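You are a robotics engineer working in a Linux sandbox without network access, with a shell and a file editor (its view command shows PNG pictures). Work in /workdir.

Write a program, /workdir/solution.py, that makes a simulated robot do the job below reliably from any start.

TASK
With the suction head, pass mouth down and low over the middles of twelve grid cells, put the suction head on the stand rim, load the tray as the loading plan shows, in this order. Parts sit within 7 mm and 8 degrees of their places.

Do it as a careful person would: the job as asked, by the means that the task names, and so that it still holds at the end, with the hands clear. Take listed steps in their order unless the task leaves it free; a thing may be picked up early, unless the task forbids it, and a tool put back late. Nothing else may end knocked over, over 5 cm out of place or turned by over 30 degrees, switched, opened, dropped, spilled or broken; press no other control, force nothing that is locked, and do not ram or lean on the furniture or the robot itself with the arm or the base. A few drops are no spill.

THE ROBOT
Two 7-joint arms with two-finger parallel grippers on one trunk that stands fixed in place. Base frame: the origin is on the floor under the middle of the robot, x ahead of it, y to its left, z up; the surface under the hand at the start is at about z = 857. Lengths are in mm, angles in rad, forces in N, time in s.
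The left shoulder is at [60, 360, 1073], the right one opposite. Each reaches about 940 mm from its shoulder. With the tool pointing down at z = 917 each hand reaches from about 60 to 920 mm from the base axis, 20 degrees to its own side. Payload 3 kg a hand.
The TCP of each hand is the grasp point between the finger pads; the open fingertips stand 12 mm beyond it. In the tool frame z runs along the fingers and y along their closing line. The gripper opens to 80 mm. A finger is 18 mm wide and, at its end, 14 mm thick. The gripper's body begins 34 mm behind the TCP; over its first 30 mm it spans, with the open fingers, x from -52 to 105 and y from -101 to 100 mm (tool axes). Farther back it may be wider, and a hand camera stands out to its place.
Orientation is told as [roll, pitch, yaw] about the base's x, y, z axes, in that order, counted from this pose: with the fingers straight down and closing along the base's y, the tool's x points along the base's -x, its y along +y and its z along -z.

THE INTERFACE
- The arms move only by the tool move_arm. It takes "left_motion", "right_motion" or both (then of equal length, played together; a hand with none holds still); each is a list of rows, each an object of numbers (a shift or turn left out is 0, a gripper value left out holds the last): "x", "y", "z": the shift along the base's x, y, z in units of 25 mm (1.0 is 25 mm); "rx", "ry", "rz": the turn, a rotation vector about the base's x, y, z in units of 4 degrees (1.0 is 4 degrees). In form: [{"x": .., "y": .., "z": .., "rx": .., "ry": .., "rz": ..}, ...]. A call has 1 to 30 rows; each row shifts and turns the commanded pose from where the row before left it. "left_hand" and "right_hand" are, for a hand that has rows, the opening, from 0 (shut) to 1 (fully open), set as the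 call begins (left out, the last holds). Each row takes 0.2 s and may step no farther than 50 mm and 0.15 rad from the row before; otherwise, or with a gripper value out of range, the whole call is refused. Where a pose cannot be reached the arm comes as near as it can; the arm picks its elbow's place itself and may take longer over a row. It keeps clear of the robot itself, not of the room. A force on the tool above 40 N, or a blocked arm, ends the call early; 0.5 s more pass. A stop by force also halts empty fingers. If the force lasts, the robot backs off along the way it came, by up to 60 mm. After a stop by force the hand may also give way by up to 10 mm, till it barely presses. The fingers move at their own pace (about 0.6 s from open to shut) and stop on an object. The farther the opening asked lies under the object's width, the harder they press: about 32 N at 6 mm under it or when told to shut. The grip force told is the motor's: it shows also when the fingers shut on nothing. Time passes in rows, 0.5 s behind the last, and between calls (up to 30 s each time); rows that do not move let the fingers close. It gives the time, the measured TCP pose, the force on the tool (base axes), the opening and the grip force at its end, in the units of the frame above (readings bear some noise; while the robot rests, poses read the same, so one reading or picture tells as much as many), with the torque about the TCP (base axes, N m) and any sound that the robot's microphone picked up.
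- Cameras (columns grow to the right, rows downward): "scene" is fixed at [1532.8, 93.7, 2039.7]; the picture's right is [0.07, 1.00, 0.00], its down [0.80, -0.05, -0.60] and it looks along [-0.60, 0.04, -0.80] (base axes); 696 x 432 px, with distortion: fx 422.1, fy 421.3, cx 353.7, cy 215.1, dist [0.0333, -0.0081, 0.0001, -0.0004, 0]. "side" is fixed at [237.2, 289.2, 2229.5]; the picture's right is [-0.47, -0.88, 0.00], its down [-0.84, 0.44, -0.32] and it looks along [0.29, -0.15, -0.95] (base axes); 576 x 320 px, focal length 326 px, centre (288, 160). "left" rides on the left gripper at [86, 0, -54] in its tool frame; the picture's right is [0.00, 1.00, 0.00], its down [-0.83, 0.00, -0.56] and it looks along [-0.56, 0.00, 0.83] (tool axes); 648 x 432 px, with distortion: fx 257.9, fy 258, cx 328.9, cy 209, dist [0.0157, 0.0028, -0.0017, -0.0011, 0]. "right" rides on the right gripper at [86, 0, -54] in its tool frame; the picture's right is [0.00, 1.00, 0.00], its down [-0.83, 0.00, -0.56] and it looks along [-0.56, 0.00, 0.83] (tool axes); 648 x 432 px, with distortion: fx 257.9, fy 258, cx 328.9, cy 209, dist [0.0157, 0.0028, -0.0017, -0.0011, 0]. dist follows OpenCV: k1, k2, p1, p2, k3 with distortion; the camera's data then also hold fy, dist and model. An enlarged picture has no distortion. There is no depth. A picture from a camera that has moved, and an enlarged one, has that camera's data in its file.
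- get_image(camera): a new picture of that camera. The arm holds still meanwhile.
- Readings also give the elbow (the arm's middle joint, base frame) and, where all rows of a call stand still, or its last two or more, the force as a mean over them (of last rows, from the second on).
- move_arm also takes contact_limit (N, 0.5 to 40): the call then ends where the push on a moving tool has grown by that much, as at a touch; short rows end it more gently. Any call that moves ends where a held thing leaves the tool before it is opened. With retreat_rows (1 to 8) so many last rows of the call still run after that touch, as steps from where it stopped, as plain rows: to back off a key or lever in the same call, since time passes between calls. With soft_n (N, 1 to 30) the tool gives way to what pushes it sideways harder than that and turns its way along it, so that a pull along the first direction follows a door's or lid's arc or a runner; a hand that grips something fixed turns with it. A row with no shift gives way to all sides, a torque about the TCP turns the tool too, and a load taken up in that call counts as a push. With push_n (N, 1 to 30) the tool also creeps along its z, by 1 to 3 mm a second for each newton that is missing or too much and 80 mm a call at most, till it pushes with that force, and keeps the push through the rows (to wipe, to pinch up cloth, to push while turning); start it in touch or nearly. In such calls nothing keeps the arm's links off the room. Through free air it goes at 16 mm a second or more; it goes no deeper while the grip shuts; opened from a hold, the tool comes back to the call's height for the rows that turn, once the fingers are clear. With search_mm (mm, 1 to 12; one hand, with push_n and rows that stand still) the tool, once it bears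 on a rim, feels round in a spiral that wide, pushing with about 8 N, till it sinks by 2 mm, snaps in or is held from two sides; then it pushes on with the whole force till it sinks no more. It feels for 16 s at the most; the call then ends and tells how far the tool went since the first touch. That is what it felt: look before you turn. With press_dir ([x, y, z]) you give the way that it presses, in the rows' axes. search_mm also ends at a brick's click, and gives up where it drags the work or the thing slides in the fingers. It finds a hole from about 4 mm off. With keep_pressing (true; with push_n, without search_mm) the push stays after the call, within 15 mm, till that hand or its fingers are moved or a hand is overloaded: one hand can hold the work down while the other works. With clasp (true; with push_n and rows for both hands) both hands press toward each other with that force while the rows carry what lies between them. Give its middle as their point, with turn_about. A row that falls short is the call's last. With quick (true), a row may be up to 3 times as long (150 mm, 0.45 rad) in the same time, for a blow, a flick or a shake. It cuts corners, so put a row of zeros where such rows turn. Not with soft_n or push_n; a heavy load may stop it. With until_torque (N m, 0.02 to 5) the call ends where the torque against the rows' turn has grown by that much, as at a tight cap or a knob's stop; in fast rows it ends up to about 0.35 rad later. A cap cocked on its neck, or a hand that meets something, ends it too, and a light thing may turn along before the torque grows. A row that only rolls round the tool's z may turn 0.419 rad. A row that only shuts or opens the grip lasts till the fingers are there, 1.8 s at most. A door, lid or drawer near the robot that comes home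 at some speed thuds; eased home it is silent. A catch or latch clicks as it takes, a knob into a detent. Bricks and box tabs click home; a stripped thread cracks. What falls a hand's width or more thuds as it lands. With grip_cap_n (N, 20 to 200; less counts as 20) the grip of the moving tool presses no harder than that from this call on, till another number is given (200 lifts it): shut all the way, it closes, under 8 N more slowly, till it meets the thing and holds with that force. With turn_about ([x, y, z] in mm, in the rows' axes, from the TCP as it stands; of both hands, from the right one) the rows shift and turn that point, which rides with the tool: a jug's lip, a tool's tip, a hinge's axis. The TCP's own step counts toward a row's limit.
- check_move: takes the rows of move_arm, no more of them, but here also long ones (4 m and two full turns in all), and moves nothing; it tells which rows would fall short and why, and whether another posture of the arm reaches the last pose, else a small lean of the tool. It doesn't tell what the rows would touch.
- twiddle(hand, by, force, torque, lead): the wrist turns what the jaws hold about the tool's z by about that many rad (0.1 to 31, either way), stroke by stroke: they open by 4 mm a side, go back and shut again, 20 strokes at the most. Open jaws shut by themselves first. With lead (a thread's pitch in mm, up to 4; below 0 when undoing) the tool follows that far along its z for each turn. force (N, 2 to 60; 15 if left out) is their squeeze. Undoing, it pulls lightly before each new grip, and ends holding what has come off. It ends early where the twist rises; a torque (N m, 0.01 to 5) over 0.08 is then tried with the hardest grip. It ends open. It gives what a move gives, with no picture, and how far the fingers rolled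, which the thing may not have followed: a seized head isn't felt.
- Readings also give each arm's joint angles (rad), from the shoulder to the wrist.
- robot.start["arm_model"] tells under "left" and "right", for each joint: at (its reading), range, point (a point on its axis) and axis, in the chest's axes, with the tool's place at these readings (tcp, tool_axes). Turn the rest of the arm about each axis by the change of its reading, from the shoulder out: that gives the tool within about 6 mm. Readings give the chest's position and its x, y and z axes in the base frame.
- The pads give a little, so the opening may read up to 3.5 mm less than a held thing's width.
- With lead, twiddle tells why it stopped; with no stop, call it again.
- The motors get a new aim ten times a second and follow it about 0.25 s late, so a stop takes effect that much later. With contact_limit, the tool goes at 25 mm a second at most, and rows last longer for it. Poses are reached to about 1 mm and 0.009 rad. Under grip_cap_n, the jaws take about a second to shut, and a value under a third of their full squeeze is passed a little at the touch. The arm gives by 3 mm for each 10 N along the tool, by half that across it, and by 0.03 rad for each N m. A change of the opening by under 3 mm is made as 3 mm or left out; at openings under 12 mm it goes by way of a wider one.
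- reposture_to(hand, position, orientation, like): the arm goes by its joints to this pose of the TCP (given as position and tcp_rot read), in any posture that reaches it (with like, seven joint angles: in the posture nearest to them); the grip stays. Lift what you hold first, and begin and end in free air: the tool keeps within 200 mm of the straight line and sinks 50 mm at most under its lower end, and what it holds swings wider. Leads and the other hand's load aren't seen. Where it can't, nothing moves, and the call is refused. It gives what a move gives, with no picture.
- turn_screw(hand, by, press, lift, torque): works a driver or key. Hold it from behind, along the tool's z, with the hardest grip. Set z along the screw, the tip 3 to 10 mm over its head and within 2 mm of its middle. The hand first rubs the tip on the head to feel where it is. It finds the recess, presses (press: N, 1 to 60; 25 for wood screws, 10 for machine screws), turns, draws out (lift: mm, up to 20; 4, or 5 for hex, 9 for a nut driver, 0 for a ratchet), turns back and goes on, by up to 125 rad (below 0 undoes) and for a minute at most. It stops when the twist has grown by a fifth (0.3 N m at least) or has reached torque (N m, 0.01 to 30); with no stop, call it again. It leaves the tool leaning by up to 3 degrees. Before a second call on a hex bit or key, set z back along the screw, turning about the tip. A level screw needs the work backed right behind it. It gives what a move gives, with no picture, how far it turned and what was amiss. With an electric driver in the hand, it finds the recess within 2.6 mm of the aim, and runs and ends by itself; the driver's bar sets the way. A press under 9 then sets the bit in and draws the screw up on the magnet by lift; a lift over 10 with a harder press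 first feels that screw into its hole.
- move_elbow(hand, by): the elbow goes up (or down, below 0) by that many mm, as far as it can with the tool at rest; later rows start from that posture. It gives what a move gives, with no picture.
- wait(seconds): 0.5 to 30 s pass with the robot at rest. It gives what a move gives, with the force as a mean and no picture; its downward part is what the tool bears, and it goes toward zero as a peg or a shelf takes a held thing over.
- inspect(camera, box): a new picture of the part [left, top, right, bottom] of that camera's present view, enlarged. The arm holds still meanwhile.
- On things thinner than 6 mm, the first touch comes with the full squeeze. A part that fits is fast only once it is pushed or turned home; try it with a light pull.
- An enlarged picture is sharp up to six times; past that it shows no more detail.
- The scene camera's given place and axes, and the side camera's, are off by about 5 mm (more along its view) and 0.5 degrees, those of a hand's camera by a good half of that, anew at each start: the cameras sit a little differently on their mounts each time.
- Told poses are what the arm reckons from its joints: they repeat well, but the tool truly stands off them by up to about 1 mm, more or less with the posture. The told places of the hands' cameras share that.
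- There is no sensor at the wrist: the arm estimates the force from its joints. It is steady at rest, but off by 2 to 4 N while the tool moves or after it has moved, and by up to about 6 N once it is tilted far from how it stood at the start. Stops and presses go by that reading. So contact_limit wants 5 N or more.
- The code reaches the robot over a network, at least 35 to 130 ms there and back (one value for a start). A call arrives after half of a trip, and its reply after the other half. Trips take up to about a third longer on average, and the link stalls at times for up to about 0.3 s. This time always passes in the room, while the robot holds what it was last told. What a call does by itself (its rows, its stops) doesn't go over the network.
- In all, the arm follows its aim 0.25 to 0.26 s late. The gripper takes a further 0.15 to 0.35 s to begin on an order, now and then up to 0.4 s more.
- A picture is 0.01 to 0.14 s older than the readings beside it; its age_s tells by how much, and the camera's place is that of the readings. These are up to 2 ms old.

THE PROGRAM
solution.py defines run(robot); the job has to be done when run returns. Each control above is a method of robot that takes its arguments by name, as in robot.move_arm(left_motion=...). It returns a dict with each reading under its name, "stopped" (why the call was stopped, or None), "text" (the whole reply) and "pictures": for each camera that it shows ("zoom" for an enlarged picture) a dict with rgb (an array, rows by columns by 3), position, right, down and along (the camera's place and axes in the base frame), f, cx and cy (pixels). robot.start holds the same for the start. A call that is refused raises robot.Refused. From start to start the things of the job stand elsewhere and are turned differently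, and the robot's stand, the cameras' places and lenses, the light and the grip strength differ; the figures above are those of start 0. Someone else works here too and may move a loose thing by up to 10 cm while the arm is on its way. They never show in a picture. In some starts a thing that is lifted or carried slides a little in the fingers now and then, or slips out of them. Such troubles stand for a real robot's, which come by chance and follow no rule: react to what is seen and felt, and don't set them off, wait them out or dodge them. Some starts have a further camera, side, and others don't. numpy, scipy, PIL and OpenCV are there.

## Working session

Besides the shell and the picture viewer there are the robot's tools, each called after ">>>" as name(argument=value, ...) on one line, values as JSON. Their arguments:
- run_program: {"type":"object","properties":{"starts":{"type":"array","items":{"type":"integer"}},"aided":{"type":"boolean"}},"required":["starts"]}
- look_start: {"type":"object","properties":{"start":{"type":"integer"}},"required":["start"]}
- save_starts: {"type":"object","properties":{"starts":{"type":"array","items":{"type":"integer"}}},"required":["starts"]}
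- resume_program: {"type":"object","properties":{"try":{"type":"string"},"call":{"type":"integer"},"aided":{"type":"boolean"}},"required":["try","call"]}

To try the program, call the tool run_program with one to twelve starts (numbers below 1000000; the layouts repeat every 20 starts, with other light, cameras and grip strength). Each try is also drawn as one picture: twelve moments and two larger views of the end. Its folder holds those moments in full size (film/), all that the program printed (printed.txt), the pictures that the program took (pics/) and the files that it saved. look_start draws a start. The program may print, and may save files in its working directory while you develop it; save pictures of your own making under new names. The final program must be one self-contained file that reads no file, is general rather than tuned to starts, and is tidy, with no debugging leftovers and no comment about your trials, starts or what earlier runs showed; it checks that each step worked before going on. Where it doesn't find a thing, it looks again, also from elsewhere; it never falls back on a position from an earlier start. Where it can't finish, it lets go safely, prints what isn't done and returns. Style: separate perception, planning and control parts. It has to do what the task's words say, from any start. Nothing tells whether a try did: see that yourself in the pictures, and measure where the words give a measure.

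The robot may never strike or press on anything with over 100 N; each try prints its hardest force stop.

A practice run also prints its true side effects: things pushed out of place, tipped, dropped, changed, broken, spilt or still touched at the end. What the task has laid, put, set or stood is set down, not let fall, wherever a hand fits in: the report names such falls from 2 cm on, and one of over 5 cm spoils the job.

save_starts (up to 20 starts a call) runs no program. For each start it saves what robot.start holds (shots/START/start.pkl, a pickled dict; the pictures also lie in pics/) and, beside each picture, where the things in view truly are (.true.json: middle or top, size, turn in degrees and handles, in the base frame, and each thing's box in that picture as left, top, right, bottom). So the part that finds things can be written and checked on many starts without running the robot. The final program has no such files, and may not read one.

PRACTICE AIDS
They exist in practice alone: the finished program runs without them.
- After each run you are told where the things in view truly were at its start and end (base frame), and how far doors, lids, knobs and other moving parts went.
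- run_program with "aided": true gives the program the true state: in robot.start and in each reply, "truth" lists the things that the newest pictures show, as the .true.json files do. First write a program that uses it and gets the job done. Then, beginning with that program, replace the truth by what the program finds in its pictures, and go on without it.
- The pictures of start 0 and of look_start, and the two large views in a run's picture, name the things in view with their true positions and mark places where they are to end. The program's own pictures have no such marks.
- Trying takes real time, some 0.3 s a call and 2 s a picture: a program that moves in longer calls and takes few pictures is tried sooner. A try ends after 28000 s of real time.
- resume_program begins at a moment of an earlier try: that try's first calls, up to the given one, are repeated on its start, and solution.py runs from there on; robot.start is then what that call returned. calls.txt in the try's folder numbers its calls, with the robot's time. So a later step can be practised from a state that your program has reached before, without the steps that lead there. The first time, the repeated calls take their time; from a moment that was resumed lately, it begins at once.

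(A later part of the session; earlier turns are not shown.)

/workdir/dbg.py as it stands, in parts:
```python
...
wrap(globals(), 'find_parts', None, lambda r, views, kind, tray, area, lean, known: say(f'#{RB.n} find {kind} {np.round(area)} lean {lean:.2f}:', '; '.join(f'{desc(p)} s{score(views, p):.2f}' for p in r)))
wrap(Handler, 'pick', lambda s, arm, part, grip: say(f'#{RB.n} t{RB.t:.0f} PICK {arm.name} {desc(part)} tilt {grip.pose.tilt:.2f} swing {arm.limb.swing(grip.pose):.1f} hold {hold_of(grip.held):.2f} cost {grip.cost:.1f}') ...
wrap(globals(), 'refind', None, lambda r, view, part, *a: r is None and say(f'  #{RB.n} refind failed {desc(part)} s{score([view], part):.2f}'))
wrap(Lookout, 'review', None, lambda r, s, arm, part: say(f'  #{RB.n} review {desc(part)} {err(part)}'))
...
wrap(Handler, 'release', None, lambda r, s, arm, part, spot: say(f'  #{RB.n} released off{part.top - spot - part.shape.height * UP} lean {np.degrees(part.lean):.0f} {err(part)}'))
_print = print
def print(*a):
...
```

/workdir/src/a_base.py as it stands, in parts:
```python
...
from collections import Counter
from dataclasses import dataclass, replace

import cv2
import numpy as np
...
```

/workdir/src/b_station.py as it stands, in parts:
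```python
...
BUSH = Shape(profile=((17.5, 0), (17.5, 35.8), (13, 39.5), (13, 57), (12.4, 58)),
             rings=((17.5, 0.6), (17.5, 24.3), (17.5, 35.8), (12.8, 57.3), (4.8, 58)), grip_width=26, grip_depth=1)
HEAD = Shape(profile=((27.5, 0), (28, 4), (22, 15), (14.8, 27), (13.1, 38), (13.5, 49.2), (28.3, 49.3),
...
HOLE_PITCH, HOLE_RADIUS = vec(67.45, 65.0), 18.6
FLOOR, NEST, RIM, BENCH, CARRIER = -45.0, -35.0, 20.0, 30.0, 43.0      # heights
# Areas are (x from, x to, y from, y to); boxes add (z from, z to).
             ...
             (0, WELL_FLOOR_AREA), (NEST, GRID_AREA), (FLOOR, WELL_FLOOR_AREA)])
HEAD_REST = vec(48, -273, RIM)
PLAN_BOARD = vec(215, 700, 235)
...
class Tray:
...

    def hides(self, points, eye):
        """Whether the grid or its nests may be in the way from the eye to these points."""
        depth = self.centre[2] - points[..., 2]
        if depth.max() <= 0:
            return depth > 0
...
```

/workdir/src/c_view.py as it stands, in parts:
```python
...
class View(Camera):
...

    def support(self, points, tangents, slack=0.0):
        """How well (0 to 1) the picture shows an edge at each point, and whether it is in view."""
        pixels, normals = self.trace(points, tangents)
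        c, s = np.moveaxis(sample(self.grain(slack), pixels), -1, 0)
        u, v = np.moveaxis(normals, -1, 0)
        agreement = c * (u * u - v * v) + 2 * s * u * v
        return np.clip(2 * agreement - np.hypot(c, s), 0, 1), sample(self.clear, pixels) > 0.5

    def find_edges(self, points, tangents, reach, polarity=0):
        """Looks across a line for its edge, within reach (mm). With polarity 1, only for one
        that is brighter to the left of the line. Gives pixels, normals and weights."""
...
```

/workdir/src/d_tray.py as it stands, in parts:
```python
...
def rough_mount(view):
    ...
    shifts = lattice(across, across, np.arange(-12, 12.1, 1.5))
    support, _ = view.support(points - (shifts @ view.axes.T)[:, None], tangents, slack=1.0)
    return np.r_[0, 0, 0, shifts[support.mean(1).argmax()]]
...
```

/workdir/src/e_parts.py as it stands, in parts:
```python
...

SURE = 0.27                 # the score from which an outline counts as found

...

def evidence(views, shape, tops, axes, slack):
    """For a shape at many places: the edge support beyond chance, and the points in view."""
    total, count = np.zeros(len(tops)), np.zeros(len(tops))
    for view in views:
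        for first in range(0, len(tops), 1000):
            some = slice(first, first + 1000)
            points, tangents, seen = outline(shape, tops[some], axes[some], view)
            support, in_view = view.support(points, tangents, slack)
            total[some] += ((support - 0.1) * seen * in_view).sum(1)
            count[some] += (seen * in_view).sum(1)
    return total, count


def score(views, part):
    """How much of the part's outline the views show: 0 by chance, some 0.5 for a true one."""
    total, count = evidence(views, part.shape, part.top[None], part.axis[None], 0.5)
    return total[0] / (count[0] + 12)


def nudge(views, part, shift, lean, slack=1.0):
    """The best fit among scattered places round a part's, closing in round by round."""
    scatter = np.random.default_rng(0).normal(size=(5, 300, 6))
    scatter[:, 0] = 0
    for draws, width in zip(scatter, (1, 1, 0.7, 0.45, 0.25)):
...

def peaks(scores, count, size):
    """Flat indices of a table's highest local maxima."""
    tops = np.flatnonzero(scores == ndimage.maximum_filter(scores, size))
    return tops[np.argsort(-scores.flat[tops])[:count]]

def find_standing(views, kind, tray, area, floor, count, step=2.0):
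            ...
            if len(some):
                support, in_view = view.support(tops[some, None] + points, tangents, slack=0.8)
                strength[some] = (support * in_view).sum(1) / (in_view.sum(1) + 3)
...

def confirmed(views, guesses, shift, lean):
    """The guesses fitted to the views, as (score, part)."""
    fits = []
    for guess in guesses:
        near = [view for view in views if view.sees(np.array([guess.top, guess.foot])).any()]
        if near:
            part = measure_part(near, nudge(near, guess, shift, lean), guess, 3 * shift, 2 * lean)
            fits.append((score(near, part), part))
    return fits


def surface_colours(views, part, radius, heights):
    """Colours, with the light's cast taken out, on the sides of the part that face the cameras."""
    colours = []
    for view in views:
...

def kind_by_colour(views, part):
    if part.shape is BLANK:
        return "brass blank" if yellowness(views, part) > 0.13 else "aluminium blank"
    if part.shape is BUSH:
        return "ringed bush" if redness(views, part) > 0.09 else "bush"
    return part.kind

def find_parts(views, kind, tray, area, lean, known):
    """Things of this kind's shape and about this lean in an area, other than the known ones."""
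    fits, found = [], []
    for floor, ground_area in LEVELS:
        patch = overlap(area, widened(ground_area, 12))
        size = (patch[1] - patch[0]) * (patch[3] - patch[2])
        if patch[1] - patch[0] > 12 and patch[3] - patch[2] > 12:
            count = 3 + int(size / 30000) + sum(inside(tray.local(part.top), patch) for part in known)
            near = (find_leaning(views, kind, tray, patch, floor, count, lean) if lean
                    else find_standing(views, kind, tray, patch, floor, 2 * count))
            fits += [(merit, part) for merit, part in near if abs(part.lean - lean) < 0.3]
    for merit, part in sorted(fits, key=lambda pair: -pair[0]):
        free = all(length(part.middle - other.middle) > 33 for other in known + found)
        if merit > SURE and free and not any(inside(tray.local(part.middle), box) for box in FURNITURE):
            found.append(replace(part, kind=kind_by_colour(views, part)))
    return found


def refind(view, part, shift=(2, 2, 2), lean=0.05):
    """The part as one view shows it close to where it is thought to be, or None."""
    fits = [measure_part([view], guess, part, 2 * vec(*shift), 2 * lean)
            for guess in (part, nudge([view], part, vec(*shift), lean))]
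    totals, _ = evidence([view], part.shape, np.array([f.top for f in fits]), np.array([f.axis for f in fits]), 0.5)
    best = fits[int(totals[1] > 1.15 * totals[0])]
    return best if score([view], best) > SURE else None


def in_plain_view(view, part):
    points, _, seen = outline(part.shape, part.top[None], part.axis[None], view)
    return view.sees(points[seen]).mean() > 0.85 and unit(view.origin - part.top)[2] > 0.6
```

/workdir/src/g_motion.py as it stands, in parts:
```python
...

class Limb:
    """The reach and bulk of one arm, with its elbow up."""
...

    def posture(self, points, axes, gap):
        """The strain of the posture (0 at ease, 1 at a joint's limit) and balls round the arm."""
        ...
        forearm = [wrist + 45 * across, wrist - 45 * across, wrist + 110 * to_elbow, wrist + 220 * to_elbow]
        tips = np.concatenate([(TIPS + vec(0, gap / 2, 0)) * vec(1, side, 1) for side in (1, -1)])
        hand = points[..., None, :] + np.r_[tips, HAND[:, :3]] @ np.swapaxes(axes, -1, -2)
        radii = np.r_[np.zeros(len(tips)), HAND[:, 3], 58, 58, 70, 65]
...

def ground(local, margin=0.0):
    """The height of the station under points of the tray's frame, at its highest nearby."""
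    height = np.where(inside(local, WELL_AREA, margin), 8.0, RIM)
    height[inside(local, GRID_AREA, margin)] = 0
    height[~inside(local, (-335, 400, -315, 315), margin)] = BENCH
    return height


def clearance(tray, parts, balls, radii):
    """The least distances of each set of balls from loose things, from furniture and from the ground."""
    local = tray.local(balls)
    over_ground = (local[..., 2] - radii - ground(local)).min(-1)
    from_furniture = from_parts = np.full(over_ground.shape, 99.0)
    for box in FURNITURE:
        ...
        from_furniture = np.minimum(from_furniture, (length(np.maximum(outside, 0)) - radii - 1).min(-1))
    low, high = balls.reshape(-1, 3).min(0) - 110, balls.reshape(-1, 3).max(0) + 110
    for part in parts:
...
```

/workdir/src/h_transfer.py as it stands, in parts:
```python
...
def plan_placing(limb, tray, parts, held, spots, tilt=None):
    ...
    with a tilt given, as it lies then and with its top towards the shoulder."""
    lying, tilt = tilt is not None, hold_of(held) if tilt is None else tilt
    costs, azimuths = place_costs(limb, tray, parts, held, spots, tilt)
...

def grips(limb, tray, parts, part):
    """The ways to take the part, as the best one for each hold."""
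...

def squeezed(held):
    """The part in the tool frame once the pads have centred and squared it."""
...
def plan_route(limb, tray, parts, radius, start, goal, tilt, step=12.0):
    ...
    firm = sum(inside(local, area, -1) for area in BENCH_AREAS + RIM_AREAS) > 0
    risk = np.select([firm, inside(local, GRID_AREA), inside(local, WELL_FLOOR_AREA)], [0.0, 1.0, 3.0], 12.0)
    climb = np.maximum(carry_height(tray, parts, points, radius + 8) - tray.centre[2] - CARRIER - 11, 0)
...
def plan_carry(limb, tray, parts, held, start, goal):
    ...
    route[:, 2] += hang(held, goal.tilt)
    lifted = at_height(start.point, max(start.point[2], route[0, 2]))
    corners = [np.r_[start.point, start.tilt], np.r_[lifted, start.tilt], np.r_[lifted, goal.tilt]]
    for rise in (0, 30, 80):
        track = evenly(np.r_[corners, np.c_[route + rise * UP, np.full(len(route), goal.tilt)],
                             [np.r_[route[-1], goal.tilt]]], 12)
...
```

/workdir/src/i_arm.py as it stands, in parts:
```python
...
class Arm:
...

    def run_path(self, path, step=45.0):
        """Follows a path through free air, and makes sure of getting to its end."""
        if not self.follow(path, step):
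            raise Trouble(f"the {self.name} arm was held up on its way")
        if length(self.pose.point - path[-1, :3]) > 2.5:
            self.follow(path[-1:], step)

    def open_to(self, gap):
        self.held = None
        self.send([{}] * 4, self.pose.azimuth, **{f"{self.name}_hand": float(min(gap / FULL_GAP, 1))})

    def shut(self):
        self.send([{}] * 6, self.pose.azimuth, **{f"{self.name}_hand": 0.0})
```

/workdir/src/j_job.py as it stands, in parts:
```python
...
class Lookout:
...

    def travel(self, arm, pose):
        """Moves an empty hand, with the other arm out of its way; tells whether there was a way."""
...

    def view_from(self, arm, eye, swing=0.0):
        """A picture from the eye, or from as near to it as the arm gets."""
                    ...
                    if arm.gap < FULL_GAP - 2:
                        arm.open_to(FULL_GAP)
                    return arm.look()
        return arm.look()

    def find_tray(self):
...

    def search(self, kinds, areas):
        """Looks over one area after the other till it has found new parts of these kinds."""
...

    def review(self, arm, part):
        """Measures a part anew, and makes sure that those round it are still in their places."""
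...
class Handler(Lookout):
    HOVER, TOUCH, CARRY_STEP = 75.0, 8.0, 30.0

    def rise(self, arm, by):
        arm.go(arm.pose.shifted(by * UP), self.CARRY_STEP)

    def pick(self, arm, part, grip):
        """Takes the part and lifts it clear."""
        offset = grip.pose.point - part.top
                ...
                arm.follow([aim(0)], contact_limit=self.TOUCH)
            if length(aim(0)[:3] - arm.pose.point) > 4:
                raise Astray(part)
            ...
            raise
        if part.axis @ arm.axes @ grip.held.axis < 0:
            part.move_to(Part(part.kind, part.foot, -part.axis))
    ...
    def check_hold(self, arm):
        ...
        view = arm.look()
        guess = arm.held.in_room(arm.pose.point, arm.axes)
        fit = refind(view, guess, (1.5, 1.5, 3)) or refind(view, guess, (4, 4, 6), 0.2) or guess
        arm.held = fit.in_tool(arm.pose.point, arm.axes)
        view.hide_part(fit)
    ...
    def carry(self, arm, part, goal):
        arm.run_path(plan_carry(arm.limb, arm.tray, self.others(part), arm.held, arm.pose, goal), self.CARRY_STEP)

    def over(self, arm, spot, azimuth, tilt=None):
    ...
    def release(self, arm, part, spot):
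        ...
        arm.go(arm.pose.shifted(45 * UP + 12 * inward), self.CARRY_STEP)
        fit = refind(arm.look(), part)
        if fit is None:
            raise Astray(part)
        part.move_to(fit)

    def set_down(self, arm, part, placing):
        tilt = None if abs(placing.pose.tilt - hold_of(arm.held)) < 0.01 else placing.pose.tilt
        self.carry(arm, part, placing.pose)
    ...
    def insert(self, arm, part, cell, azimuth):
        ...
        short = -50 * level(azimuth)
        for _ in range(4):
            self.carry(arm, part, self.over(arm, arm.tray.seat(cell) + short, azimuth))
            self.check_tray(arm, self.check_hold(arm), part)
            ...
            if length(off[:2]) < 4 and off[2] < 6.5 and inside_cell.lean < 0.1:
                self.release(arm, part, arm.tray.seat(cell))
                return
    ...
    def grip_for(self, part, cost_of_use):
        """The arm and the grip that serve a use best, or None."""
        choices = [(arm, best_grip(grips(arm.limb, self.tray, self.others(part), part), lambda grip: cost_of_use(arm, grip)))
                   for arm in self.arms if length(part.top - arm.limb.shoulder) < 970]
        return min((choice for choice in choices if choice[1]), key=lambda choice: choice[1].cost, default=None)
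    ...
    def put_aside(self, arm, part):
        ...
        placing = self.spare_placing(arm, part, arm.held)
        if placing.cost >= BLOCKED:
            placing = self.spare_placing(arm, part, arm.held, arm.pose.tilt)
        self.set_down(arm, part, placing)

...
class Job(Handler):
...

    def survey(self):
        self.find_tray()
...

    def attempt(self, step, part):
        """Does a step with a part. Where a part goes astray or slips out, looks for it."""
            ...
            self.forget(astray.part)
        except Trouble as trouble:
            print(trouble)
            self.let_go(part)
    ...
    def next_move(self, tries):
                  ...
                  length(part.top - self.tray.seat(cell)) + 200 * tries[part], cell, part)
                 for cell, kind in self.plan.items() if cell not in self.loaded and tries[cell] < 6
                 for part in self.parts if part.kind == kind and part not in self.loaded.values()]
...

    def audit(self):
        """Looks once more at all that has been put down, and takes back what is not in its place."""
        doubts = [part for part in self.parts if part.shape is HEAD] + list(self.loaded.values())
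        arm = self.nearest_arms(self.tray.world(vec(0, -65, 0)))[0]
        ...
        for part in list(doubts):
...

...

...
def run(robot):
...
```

```bash
cd /workdir; cp -r src src_v1; python - <<'E'
import re
def sub(f,a,b,n=1):
    s=open(f).read(); assert s.count(a)>=1,(f,a); open(f,'w').write(s.replace(a,b,n))
def block(f,start,end,new):
    s=open(f).read(); i=s.index(start); j=s.index(end,i+1) if end else len(s); open(f,'w').write(s[:i]+new+s[j:])
f='src/b_station.py'
sub(f,"""             rings=((17.5, 0.6), (17.5, 24.3), (17.5, 35.8), (12.8, 57.3), (4.8, 58)), grip_width=26, grip_depth=1)""",
"""             rings=((17.5, 0.6), (17.5, 24.3), (17.5, 35.8), (13.1, 39.7), (12.8, 57.4), (6, 58.3)),
             grip_width=26, grip_depth=1)""")
block(f,"FLOOR, NEST, RIM, BENCH","HEAD_REST =",'''FLOOR, NEST, PLATE, RAIL, RIM, BENCH, CARRIER = -45.0, -35.0, -7.0, 6.0, 20.0, 30.0, 43.0      # heights
# Areas are (x from, x to, y from, y to); boxes add (z from, z to).
GRID_AREA = (-224, 224, -145, 147)
PLATE_AREA = (-305, 280, -205, 205)                                    # round the grid
WELL_AREA = (-335, 330, -228, 228)                                     # between the rims
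STAND_AREA = (-335, 400, -315, 315)
RIM_AREAS = ((-335, 400, -315, -230), (-335, 400, 230, 315))
BENCH_AREAS = ((-560, -335, -1000, 1000), (-560, 0, 315, 1000), (0, 110, 365, 1000),
               (-560, -228, -1000, -315), (-560, 115, -1000, -600))
CARRIER_AREAS = ((-260, 0, 340, 530), (-330, -60, -810, -610))
HOME_AREAS = {BLANK: (-440, 130, 290, 700), BUSH: (-540, 10, -820, -540), HEAD: (-270, 130, -330, -110)}
STATION_AREA = (-560, 260, -900, 900)
SPARE_AREA = (-470, -385, -520, 260)                                   # bare bench
LEVELS = ([(BENCH + 1, area) for area in BENCH_AREAS] + [(RIM, area) for area in RIM_AREAS]
          + [(CARRIER, area) for area in CARRIER_AREAS]
          + [(1, WELL_AREA), (PLATE - 1, WELL_AREA), (NEST, GRID_AREA), (FLOOR, GRID_AREA)])
''')
sub(f,"all(-1)\n\n\n    def hides","all(-1)\n\n    def hides")
f='src/c_view.py'
block(f,"    def support(","    def find_edges",'''    def support(self, points, tangents, slack=0.0):
        """How well (0 to 1) the picture shows an edge at each point, whether the point is in
        view, and the edge's direction as a complex number of doubled angle."""
        pixels, normals = self.trace(points, tangents)
        c, s = np.moveaxis(sample(self.grain(slack), pixels), -1, 0)
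        direction = (normals[..., 0] + 1j * normals[..., 1]) ** 2
        agreement = c * direction.real + s * direction.imag
        return np.clip(2 * agreement - np.hypot(c, s), 0, 1), sample(self.clear, pixels) > 0.5, direction

''')
sub('src/d_tray.py',"support, _ = view.support(points - (shifts @ view.axes.T)[:, None], tangents, slack=1.0)","support = view.support(points - (shifts @ view.axes.T)[:, None], tangents, slack=1.0)[0]")
f='src/e_parts.py'
block(f,"def evidence(","def nudge(",'''def evidence(views, shape, tops, axes, slack):
    """For a shape at many places: the edge support beyond chance, and the points in view.
    A fallen part's sides may match any long edge, so what runs all one way does not count."""
    fallen = abs(axes[:, 2]).mean() < 0.94
    sums = np.zeros((2, len(tops)))
    for view in views:
        for first in range(0, len(tops), 1000):
            some = slice(first, first + 1000)
            points, tangents, seen = outline(shape, tops[some], axes[some], view)
            support, in_view, direction = view.support(points, tangents, slack)
            weights = np.array([support - 0.1, np.ones_like(support)]) * seen * in_view
            sums[:, some] += weights.sum(-1) - fallen * abs((weights * direction).sum(-1))
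    return sums


def scores(views, parts):
    """How much of each outline the views show: 0 by chance, some 0.5 for a true one."""
    total, count = evidence(views, parts[0].shape, np.array([part.top for part in parts]),
                            np.array([part.axis for part in parts]), 0.5)
    return total / (count + 12)


''')
sub(f,"support, in_view = view.support(tops[some, None]","support, in_view, _ = view.support(tops[some, None]")
sub(f,"def peaks(scores, count, size):","def peaks(table, count, size):")
sub(f,"""    tops = np.flatnonzero(scores == ndimage.maximum_filter(scores, size))
    return tops[np.argsort(-scores.flat[tops])[:count]]""","""    tops = np.flatnonzero(table == ndimage.maximum_filter(table, size))
    return tops[np.argsort(-table.flat[tops])[:count]]""")
block(f,"def confirmed(","def surface_colours",'''def confirmed(views, guesses, shift, lean):
    """The guesses fitted to the views, as (score, part)."""
    fits = []
    for guess in guesses:
        near = [view for view in views if view.sees(np.array([guess.top, guess.foot])).any()]
        if near:
            part = measure_part(near, nudge(near, guess, shift, lean), guess, 3 * shift, 2 * lean)
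            if part.lean < 0.06:
                part = measure_part(near, replace(part, axis=UP), lean=1e-3)
            fits.append((scores(near, [part])[0], part))
    return fits


''')
sub(f,".max()\n\n\n\ndef kind_by",".max()\n\n\ndef kind_by")
block(f,"def find_parts(","def in_plain_view",'''def find_parts(views, kind, tray, area, lean, known):
    """What may be things of this kind's shape and about this lean in an area, other than
    the known ones, as (score, part), the best first."""
    fits, found = [], []
    for floor, ground_area in LEVELS:
        patch = overlap(area, widened(ground_area, 12))
        size = (patch[1] - patch[0]) * (patch[3] - patch[2])
        if patch[1] - patch[0] > 12 and patch[3] - patch[2] > 12:
            count = 3 + int(size / 30000) + sum(inside(tray.local(part.top), patch) for part in known)
            near = (find_leaning(views, kind, tray, patch, floor, count, lean) if lean
                    else find_standing(views, kind, tray, patch, floor, 2 * count))
            fits += [(merit, part) for merit, part in near if abs(part.lean - lean) < 0.35]
    for merit, part in sorted(fits, key=lambda pair: -pair[0]):
        free = all(length(part.middle - other.middle) > 33 for other in known + [other for _, other in found])
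        if merit > LIKELY and free and not any(inside(tray.local(part.middle), box) for box in FURNITURE):
            found.append((merit, replace(part, kind=kind_by_colour(views, part))))
    return found


def refind(view, part, shift=2.0):
    """The part as one view shows it close to where it is thought to be, or None. One view
    tells heights and leans poorly, so these are kept unless others fit clearly better."""
    spread = vec(2 * shift, 2 * shift, 0.3)
    fits = [measure_part([view], part, part, spread, 0.012),
            measure_part([view], nudge([view], part, spread / 2, 0.005), part, spread, 0.012),
            measure_part([view], nudge([view], part, spread / 2, 0.06), part, spread * (1, 1, 3), 0.1)]
    merits = scores([view], fits)
    best = (merits * (1, 0.9, 0.75)).argmax()
    return fits[best] if merits[best] > SURE else None


def refind_held(view, held):
    """The part in the fingers, in the room; it may have slid down or swung on the pads."""
    guess = held.in_room(view.tool_point, view.tool_axes)
    swings = (-0.1, 0, 0.1) if guess.lean < 0.3 else np.arange(-1.2, 1.21, 0.06)
    moved = [held.in_room(view.tool_point - slide * UP, view.tool_axes @ turn(vec(0, swing, 0)))
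             for slide, swing in lattice(np.arange(-2, 13, 2), swings)]
    starts = [guess] + [moved[k] for k in np.argsort(-scores([view], moved))[:4]]
    fits = [measure_part([view], start, start, (1.5, 1.5, 0.3), 0.012) for start in starts]
    merits = scores([view], fits)
    best = 1 + merits[1:].argmax()
    return fits[best] if merits[best] > max(1.4 * merits[0], SURE + 0.05) else fits[0] if merits[0] > LIKELY else guess


''')
sub(f,"SURE = 0.27                 # the score from which an outline counts as found","LIKELY, SURE = 0.2, 0.27    # scores from which an outline is worth a closer look, and counts as found")

f='src/g_motion.py'
sub(f,'''        tips = np.concatenate([(TIPS + vec(0, gap / 2, 0)) * vec(1, side, 1) for side in (1, -1)])
''','''        tips = finger_tips(gap)
''')
sub(f,"class Limb:",'''def finger_tips(gap):
    return np.concatenate([(TIPS + vec(0, gap / 2, 0)) * vec(1, side, 1) for side in (1, -1)])


class Limb:''')
block(f,"def ground(","def clearance",'''def ground(local, margin=0.0):
    """The height of the station under points of the tray's frame, at its highest nearby."""
    height = np.where(inside(local, GRID_AREA, -margin), 0, PLATE)
    for area, beyond in ((PLATE_AREA, RAIL), (WELL_AREA, RIM), (STAND_AREA, BENCH)):
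        height = np.where(inside(local, area, margin), height, beyond)
    return height


''')
sub(f,'''    over_ground = (local[..., 2] - radii - ground(local)).min(-1)
''','''    on_carrier = (radii > 0) & (inside(local, CARRIER_AREAS[0]) | inside(local, CARRIER_AREAS[1]))
    over_ground = (local[..., 2] - radii - np.where(on_carrier, CARRIER, ground(local))).min(-1)
''')
sub(f,"low, high = balls.reshape(-1, 3).min(0) - 110, balls.reshape(-1, 3).max(0) + 110","low, high = balls.reshape(-1, 3).min(0, initial=1e4) - 110, balls.reshape(-1, 3).max(0, initial=-1e4) + 110")
sub(f,'''    def posture(self''','''    def easy_joints(self, pose):
        """Rough joint angles of the posture with the elbow up."""
        return [-self.side * bearing(pose.point - self.shoulder), 0.3, 0, 2, 0, 0.8, self.swing(pose) - np.pi]

    def posture(self''')
s=open(f).read()+'''

def plan_stretch(limb, tray, goal):
    """A pose on the way to the goal, far from everything, where the arm may change its posture."""
    point = tray.world(vec(-150, np.clip(tray.local(goal.point)[1], -420, 320), 270))
    return Pose(point, limb.azimuth(point, np.clip(limb.swing(goal), 0, 4)), 0.2)
'''
open(f,'w').write(s)

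f='src/h_transfer.py'
block(f,"def grips(","def squeezed",'''def grips(limb, tray, parts, part, failed):
    """The ways to take the part, as the best one for each hold; unlike the poses that failed."""
    shape, best = part.shape, {}
    lying = part.lean > 1.0
    ends = [part] + [Part(part.kind, part.foot, -part.axis)] * int(lying and shape.reversible)
    swings, tilts = lattice(SWINGS, TILTS).T
    for end, (spare, surcharge) in product(ends, ((34 if lying else 20, 0), (11, 4))):
        opening = min(shape.grip_width + spare, FULL_GAP)
        centre = end.top - (7 if lying else shape.grip_depth) * end.axis
        azimuths = limb.azimuth(centre, swings)
        axes = tool_axes(azimuths, tilts)
        along = end.axis @ axes                                  # the part's axis in the tool frame
        holds, skews = np.arctan2(along[:, 0], -along[:, 2]), abs(along[:, 1])
        lead = 0 if lying else np.maximum(12 * np.sin(holds) - 9 * np.cos(holds), 0)[:, None]
        points = centre - lead * unit(np.cross(end.axis, axes[..., 1]))
        tips = tray.local(points[:, None] + np.r_[finger_tips(opening), finger_tips(20)] @ np.swapaxes(axes, 1, 2))
        floor = np.maximum(ground(tips, 2), part.bottom - tray.centre[2])
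        raised = np.maximum(floor + 1.5 - tips[..., 2], 0).max(1)
        points[:, 2] += raised
        costs = surcharge + 3 * abs(holds - EASY_HOLD) + (30 if lying else 8) * skews + raised
        for pose in failed:
            costs += 15 * np.exp(-(length(points - pose.point) / 25) ** 2 - (length(axes - pose.axes) ** 2).sum(1) / 0.3)
        usable = (skews < (spare / 60 if lying else 0.25)) & (abs(holds) < 1.8) & (raised < 9.5)
        costs[usable] += pose_costs(limb, tray, parts, points[usable], azimuths[usable], tilts[usable], opening)
        for k in np.flatnonzero(usable & (costs < BLOCKED)):
            key = round(holds[k] / 0.05)
            if key not in best or costs[k] < best[key].cost:
                held = squeezed(end.in_tool(points[k], axes[k]))
                best[key] = Grip(costs[k], Pose(points[k], azimuths[k], tilts[k]), opening, held)
    return sorted(best.values(), key=lambda grip: grip.cost)


''')
sub(f,"inside(local, GRID_AREA), inside(local, WELL_FLOOR_AREA)], [0.0, 1.0, 3.0], 12.0)","inside(local, GRID_AREA), inside(local, PLATE_AREA), inside(local, WELL_AREA)],\n                     [0.0, 3.0, 0.5, 2.0], 12.0)")
sub('src/a_base.py',"from dataclasses import dataclass, replace\n","from dataclasses import dataclass, replace\nfrom itertools import product\n")

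f='src/i_arm.py'
block(f,"    def run_path(","    def open_to",'''    def run_path(self, path, step=45.0):
        """Follows a path through free air; tells whether it got to its end."""
        if not self.follow(path, step):
            return False
        return length(self.pose.point - path[-1, :3]) < 2.5 or self.follow(path[-1:], step)

    @property
    def twisted(self):
        """Whether the elbow has wandered so far round that the shoulder may come to its limit."""
        return abs(self.reading[f"{self.name}_joint angles"][2]) > 0.95

    def untwist(self):
        reply = self.robot.reposture_to(hand=self.name, position=list(self.reading[f"{self.name}_position"]),
                                        orientation=list(self.reading[f"{self.name}_tcp_rot"]),
                                        like=[float(angle) for angle in self.limb.easy_joints(self.pose)])
        self.note(reply, self.pose.azimuth)

''')
E
grep -n "score(" src/*.py dbg.py | cut -c1-120
```

```text
dbg.py:48:wrap(globals(), 'find_parts', None, lambda r, views, kind, tray, area, lean, known: say(f'#{RB.n} find {kind} 
dbg.py:50:wrap(globals(), 'refind', None, lambda r, view, part, *a: r is None and say(f'  #{RB.n} refind failed {desc(pa
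dbg.py:53:    p = arm.held.in_room(arm.pose.point, arm.axes); v2 = v.clear; v.mask_hand(); sc = score([v], p); v.clear =
```

```bash
cd /workdir; cat > ed.py <<'E'
def sub(f,a,b,n=1):
    f=f if '.' in f else [x for x in __import__('glob').glob(f'src/{f}_*.py')][0]
    s=open(f).read(); assert s.count(a)>=1,(f,a); open(f,'w').write(s.replace(a,b,n))
def block(f,start,end,new):
    f=f if '.' in f else [x for x in __import__('glob').glob(f'src/{f}_*.py')][0]
    s=open(f).read(); i=s.index(start); j=s.index(end,i+1) if end else len(s); open(f,'w').write(s[:i]+new+s[j:])
E
python - <<'E'
from ed import *
sub('h',"np.r_[finger_tips(opening), finger_tips(20)] @ np.swapaxes(axes, 1, 2))","fingers @ np.swapaxes(axes, 1, 2))")
sub('h',"        tips = tray.local(points[:, None]","        fingers = np.r_[finger_tips(opening), finger_tips(shape.grip_width)]\n        tips = tray.local(points[:, None]")
sub('h','''    lying, tilt = tilt is not None''','''    if not len(spots):
        return Placing(BLOCKED, None, None)
    lying, tilt = tilt is not None''')
sub('h','''    lifted = at_height(start.point, max(start.point[2], route[0, 2]))
''','''    lifted = at_height(start.point, max(start.point[2], route[0, 2]))
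    if abs(goal.tilt - start.tilt) > 0.3:                        # the part swings wide as the hand tilts
        lifted[2] = max(lifted[2], carry_height(tray, parts, lifted[None], held.shape.height)[0] + held.shape.height)
''')
sub('h',"    corners = [np.r_[start.point, start.tilt], np.r_[lifted, start.tilt], np.r_[lifted, goal.tilt]]","    corners = [np.r_[start.point, start.tilt], np.r_[lifted, start.tilt], np.r_[lifted, goal.tilt]]")
block('i',"    def untwist(","    def open_to",'''    def untwist(self, pose):
        """Goes to the pose by the joints, in a posture with the elbow up."""
        angles = Rotation.from_matrix(pose.axes * vec(-1, 1, -1)).as_euler("xyz")
        with suppress(self.robot.Refused):
            self.note(self.robot.reposture_to(hand=self.name, position=(pose.point - self.bias).tolist(),
                                              orientation=angles.tolist(), like=self.limb.easy_joints(pose).tolist()),
                      pose.azimuth)

''')
sub('g',"return [-self.side * bearing(pose.point - self.shoulder), 0.3, 0, 2, 0, 0.8, self.swing(pose) - np.pi]","return vec(-self.side * bearing(pose.point - self.shoulder), 0.3, 0, 2, 0, 0.8, self.swing(pose) - np.pi)")
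sub('a',"from dataclasses","from contextlib import suppress\nfrom dataclasses")
sub('e',"def surface_colours",'''def remeasure(views, part):
    """The part as several views show it, as (score, part)."""
    fits = confirmed(views, [part], vec(1.5, 1.5, 2), 0.07)
    return fits[0] if fits else (0, part)


def surface_colours''')

block('j',"    def travel(","    def view_from",'''    def move(self, arm, pose):
        path = plan_travel(arm.limb, self.tray, self.parts, arm.pose, pose, arm.gap)
        return path is not None and arm.run_path(path)

    def travel(self, arm, pose):
        """Moves an empty hand, with the other arm out of its way; tells whether it got there."""
        if plan_travel(arm.limb, self.tray, self.parts, arm.pose, pose, arm.gap) is None:
            return False
        for other in self.arms:
            if other is not arm:
                self.park(other)
        self.parked.discard(arm)
        for _ in range(2):
            if arm.twisted and self.tray:
                stretch = plan_stretch(arm.limb, self.tray, pose)
                if self.move(arm, stretch) or length((arm.pose.point - stretch.point) * vec(1, 1, 4)) < 250:
                    arm.untwist(stretch)
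            arrived = self.move(arm, pose)
            if not arm.twisted:
                break
        return arrived

    def park(self, arm):
        point = arm.limb.shoulder + vec(390, arm.limb.side * 240, 110)
        swings = (np.clip(arm.limb.swing(arm.pose), 0.3, 4), 2.2)
        if arm not in self.parked and not any(self.move(arm, Pose(point, arm.limb.azimuth(point, swing), 0.15))
                                              for swing in swings):
            raise Trouble(f"no clear way for the {arm.name} hand")
        self.parked.add(arm)

''')
block('j',"    def search(","    def review",'''    def examine(self, part):
        """Looks at a part from two sides, close by; gives it as (score, part)."""
        arm = self.nearest_arms(part.middle)[0]
        inward = unit((arm.limb.shoulder - part.middle) * vec(1, 1, 0))
        return remeasure([self.view_from(arm, part.middle + back * inward + aside * np.cross(UP, inward) + 175 * UP)
                          for back, aside in ((65, 50), (10, -55))], part)

    def search(self, kinds, areas):
        """Looks over one area after the other till it has found new parts of these kinds."""
        before, views = list(self.parts), {arm: [] for arm in self.arms}

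        def all_found():
            return not Counter(kinds) - Counter(part.kind for part in self.parts if part not in before)

        for k, area in enumerate(areas):
            area = overlap(area, STATION_AREA)
            arm = self.nearest_arms(self.tray.world(vec(np.mean(area[:2]), np.mean(area[2:]), 0)))[0]
            views[arm] += self.look_over(arm, area, 310 + 30 * (k % 2), 1.2 * (k % 2))
            doubtful = []
            for lean in (0, np.pi / 2, 0.5, 1.0):
                for merit, part in find_parts(views[arm], kinds[0], arm.tray, area, lean, self.parts):
                    if merit > (CERTAIN if lean else SURE):
                        self.parts.append(part)
                    else:
                        doubtful.append((merit, part))
                if all_found():
                    return
            for _, guess in sorted(doubtful, key=lambda pair: -pair[0])[:3]:
                merit, part = self.examine(guess)
                if merit > SURE + 0.03 and apart(part, self.parts):
                    self.parts.append(part)
                    if all_found():
                        return

''')
sub('e','''        free = all(length(part.middle - other.middle) > 33 for other in known + [other for _, other in found])
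''','''        free = apart(part, known + [other for _, other in found])
''')
sub('e',"def find_parts(",'''def apart(part, others):
    return all(length(part.middle - other.middle) > 33 for other in others)


def find_parts(''')
sub('e',"LIKELY, SURE = 0.2, 0.27    # scores from which an outline is worth a closer look, and counts as found","LIKELY, SURE, CERTAIN = 0.2, 0.27, 0.42     # grades of an outline's score")
sub('j','''    HOVER, TOUCH, CARRY_STEP = 75.0, 8.0, 30.0

''','''    HOVER, TOUCH, CARRY_STEP = 75.0, 8.0, 30.0

    def __init__(self, robot):
        super().__init__(robot)
        self.failed_grips = []

''')
block('j',"            if length(aim(0)[:3] - arm.pose.point) > 4:","        if part.axis @ arm.axes",'''            if length(aim(0)[:3] - arm.pose.point) < (10 if part.lean > 1 else 4):
                arm.shut()
            if abs(arm.gap - part.shape.grip_width + 0.5) > 3.5:
                self.failed_grips.append(grip.pose)
                arm.open_to(grip.opening)
                raise Astray(part)
        except Astray:
            self.rise(arm, grip.pose.point[2] + self.HOVER - arm.pose.point[2])
            raise
''')
block('j',"        guess = arm.held.in_room(arm.pose.point, arm.axes)\n        fit = refind","        arm.held = fit.in_tool","        fit = refind_held(view, arm.held)\n")
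sub('j','''        arm.run_path(plan_carry(arm.limb, arm.tray, self.others(part), arm.held, arm.pose, goal), self.CARRY_STEP)
''','''        path = plan_carry(arm.limb, arm.tray, self.others(part), arm.held, arm.pose, goal)
        if not arm.run_path(path, self.CARRY_STEP):
            raise Trouble(f"the {arm.name} arm was held up on its way")
''')
sub('j','''        fit = refind(arm.look(), part)
        if fit is None:
            raise Astray(part)
''','''        fit = refind(arm.look(), part)
        if fit is None:
            merit, fit = self.examine(part)
            if merit < SURE:
                raise Astray(part)
''')
sub('j','''        tilt = None if abs(placing''','''        if placing.cost >= BLOCKED:
            raise Trouble(f"no place for the {part.kind}")
        tilt = None if abs(placing''')
block('j',"        for _ in range(4):\n            self.carry(arm, part, self.over(arm, arm.tray.seat(cell) + short","                self.release(arm, part, arm.tray.seat(cell))",'''        for ahead, aside in ((0, 0), (0, 0), (2, 0), (-2, 0), (0, 2), (0, -2)):
            self.carry(arm, part, self.over(arm, arm.tray.seat(cell) + short, azimuth))
            self.check_tray(arm, self.check_hold(arm), part)
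            aim = arm.tray.seat(cell) + ahead * level(azimuth) + aside * level(azimuth + np.pi / 2)
            pose = self.over(arm, aim, azimuth)
            untouched = self.lower(arm, replace(pose, point=at_height(pose.point, max(pose.point[2], arm.tray.centre[2] + 16.5))))
            self.check_hold(arm)
            inside_cell = arm.held.in_room(arm.pose.point, arm.axes)
            off = inside_cell.foot - arm.tray.seat(cell)
            if length(off[:2]) < 4.5 and off[2] < (9 if untouched else 6.5) and inside_cell.lean < 0.1:
''')
sub('j','''        choices = [(arm, best_grip(grips(arm.limb, self.tray, self.others(part), part), lambda grip: cost_of_use(arm, grip)))
''','''        choices = [(arm, best_grip(grips(arm.limb, self.tray, self.others(part), part, self.failed_grips),
                                   lambda grip: cost_of_use(arm, grip)))
''')
sub('j','''                        arm.open_to(FULL_GAP)


# ====''','''                        part.move_to(arm.held.in_room(arm.pose.point, arm.axes))
                        arm.open_to(release_gap(part))
                        self.rise(arm, self.HOVER)


# ====''')
block('j',"    def survey(","    def attempt",'''    def find_missing(self, shapes):
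        for shape in shapes:
            if kinds := self.missing(shape):
                self.search(kinds, [widened(HOME_AREAS[shape], margin) for margin in (0, 110, 280)])

    def survey(self):
        self.find_tray()
        for arm, shapes in zip(self.arms, ([BLANK], [BUSH, HEAD])):
            self.calibrate(arm)
            self.plan = self.plan or self.read_plan()
            self.find_missing(shapes)

''')
sub('j',"        except Trouble as trouble:\n            print(trouble)","        except (Trouble, self.robot.Refused) as trouble:\n            print(trouble)")
block('j',"    def audit(","    def undone",'''    def audit(self):
        """Looks once more at all that has been put down, and takes back what is not in its place."""
        arm = self.nearest_arms(self.tray.world(vec(0, -65, 0)))[0]
        views = self.look_over(arm, (-260, 140, -300, 100), 250, 0)
        cells = {part: cell for cell, part in self.loaded.items()}

        def in_place(merit, fit):
            return merit > SURE and (self.seated(arm, fit, cells[part]) if part in cells else self.on_rim(arm, fit))

        for part in [part for part in self.parts if part in cells or part.shape is HEAD]:
            if not (in_place(*remeasure(views, part)) or in_place(*self.examine(part))):
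                self.forget(part)

    def work(self):
        self.survey()
        tries = Counter()
        for _ in range(4):
            self.find_missing([HEAD, BLANK, BUSH])
            for _ in range(8):
                heads = [part for part in self.parts if part.shape is HEAD]
                if heads and not self.head_rests:
                    self.attempt(self.sweep_and_rest, heads[-1])
            if self.head_rests:
                while move := self.next_move(tries):
                    cell, part = move
                    tries.update(move)
                    self.attempt(lambda part: self.load_cell(part, cell), part)
                self.audit()
            if not self.undone():
                return

''')
sub('j',"tries[cell] < 6","tries[cell] < 10")
block('j',"    for arm in job.arms:\n        job.park","    print(\"not done",'''    for arm in job.arms:
        with suppress(Trouble, robot.Refused):
            job.park(arm)
''')
d='dbg.py'
block(d,"wrap(globals(), 'find_parts'","wrap(Handler, 'pick'","""wrap(globals(), 'find_parts', None, lambda r, views, kind, tray, area, lean, known: say(f'#{RB.n} find {kind[:5]} {np.round(area)} lean {lean:.2f}:', '; '.join(f'{desc(p)} s{m:.2f}' for m, p in r)))
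wrap(Lookout, 'examine', None, lambda r, s, part: say(f'  #{RB.n} EXAMINE {desc(r[1])} s{r[0]:.2f} {err(r[1])}'))
wrap(globals(), 'remeasure', None, lambda r, views, part: say(f'  #{RB.n} remeasure {desc(r[1])} s{r[0]:.2f} {err(r[1])}'))
Q = lambda arm: np.array(arm.reading[arm.name + '_joint angles'])
wrap(Arm, 'untwist', lambda arm, pose: say(f'  #{RB.n} untwist {arm.name} from {Q(arm)}'), lambda r, arm, pose: say(f'      to {Q(arm)} off {length(arm.pose.point - pose.point):.0f}'))
""")
sub(d,"score([view], part)","scores([view], [part])[0]")
sub(d,"score([v], p)","scores([v], [p])[0]")
s=open(d).read()
s=s.replace("_print = print","""DROPS = 0
if DROPS:
    _carry, _survey, dropped = Handler.carry, Job.survey, Counter()
    def survey(s):
        _survey(s); s.swept = s.head_rests = True; s.rng = np.random.default_rng(int(s.tray.centre[0] * 1000) % 9973)
    def carry(s, arm, part, goal):
        last = dropped['last']; dropped['last'] = 0
        if part.shape is HEAD or last == len(s.loaded) + 1 or abs(goal.tilt - arm.pose.tilt) > 0.3:
            dropped['last'] = last; return _carry(s, arm, part, goal)
        dropped['last'] = len(s.loaded) + 1
        path = plan_carry(arm.limb, arm.tray, s.others(part), arm.held, arm.pose, goal)
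        k = int(len(path) * s.rng.uniform(0.35, 0.93)); arm.follow(path[:k], s.CARRY_STEP)
        held, arm.held = arm.held, None
        step = unit((path[min(k + 2, len(path) - 1)] - path[k - 1])[:3] * vec(1, 1, 0)) * 1.1
        arm.send([dict(x=-step[0], y=-step[1])] * 2 + [{}], arm.pose.azimuth)
        arm.send([dict(x=step[0], y=step[1])] * 3, arm.pose.azimuth, **{f'{arm.name}_hand': (held.shape.grip_width + 12) / 80})
        say(f'#{RB.n} TEST DROP at {arm.tray.local(arm.pose.point)}')
        raise Dropped(arm, held.in_room(arm.pose.point, arm.axes))
    Handler.carry, Job.survey, Job.audit = carry, survey, lambda s: None
_print = print""")
open(d,'w').write(s)
E
./build.sh; cat > t27.py <<'E'
from dev import *
# offline: reviews (target and neighbours), releases and held looks on old runs
for r in ['015_start0','015_start10','015_start3','015_start18'][int(sys.argv[1])::2]:
    R=Run(r); log=open(R.d+'/log.txt').read(); import re
    ns=[int(x) for x in re.findall(r'#(\d+) review',log)]; bad=[];E=[];cnt=0
    for n in ns[:30]:
        v=R.view(n); tr=R.V[n]['truth']; tr=[t for t in (tr['things'] if isinstance(tr,dict) else tr) if 'centre' in t]
        P=R.parts(n); tgt=min(P,key=lambda p:length((p.top-v.tool_point)[:2]))
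        for p in P:
            if p is tgt or (length(p.top-tgt.top)<170 and in_plain_view(v,p)):
                f=refind(v,p); cnt+=1
                if f is None: bad.append((n,p is tgt,p.kind[:5],round(scores([v],[p])[0],2)))
                elif p is tgt:
                    t=min(tr,key=lambda t:length(p.middle-t['centre'])); E.append(np.r_[length((f.middle-t['centre'])[:2]),abs(np.degrees(f.lean)-t.get('tilt',0))])
    print(r,cnt,'bad',bad,'err mean',np.mean(E,0),'max',np.max(E,0))
    ns=[int(x) for x in re.findall(r'#(\d+) hold',log)]; out=[]; t0=time.time()
    for n in ns[::2]:
        v=R.view(n); h=Part(*R.V[n]['held']); f=refind_held(v,h); g=h.in_room(v.tool_point,v.tool_axes)
        tr=R.V[n]['truth']; tr=[t for t in (tr['things'] if isinstance(tr,dict) else tr) if 'centre' in t]; t=min(tr,key=lambda t:length(f.middle-t['centre']))
        if abs(f.top[2]-g.top[2])>1.2 or length(f.axis-g.axis)>.05: out.append(f"{n} {h.kind[:4]} z{(g.middle-t['centre'])[2]:.0f}>{(f.middle-t['centre'])[2]:.0f} l{np.degrees(g.lean):.0f}>{np.degrees(f.lean):.0f}/{t.get('tilt')}")
    print('  held',len(ns[::2]),'%.1fs'%((time.time()-t0)/len(ns[::2])),out)
E
(python t27.py 0 > /tmp/o0 2>&1 & python t27.py 1 > /tmp/o1 2>&1; wait; cat /tmp/o0 /tmp/o1 | sed 's/np.float64//g')
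```

```text
1927 solution.py
015_start0 49 bad [] err mean [1.2 0.6] max [3.5 1.7]
  held 34 0.2s []
015_start3 46 bad [] err mean [1.3 0.9] max [2.2 2.8]
  held 34 0.2s []
015_start10 47 bad [] err mean [0.9 0.8] max [1.7 4. ]
  held 50 0.2s ['107 bush z0>2 l6>1/0']
015_start18 24 bad [] err mean [1.  0.9] max [2.4 4.8]
  held 19 0.3s ['144 bush z2>-0 l0>4/4']
```

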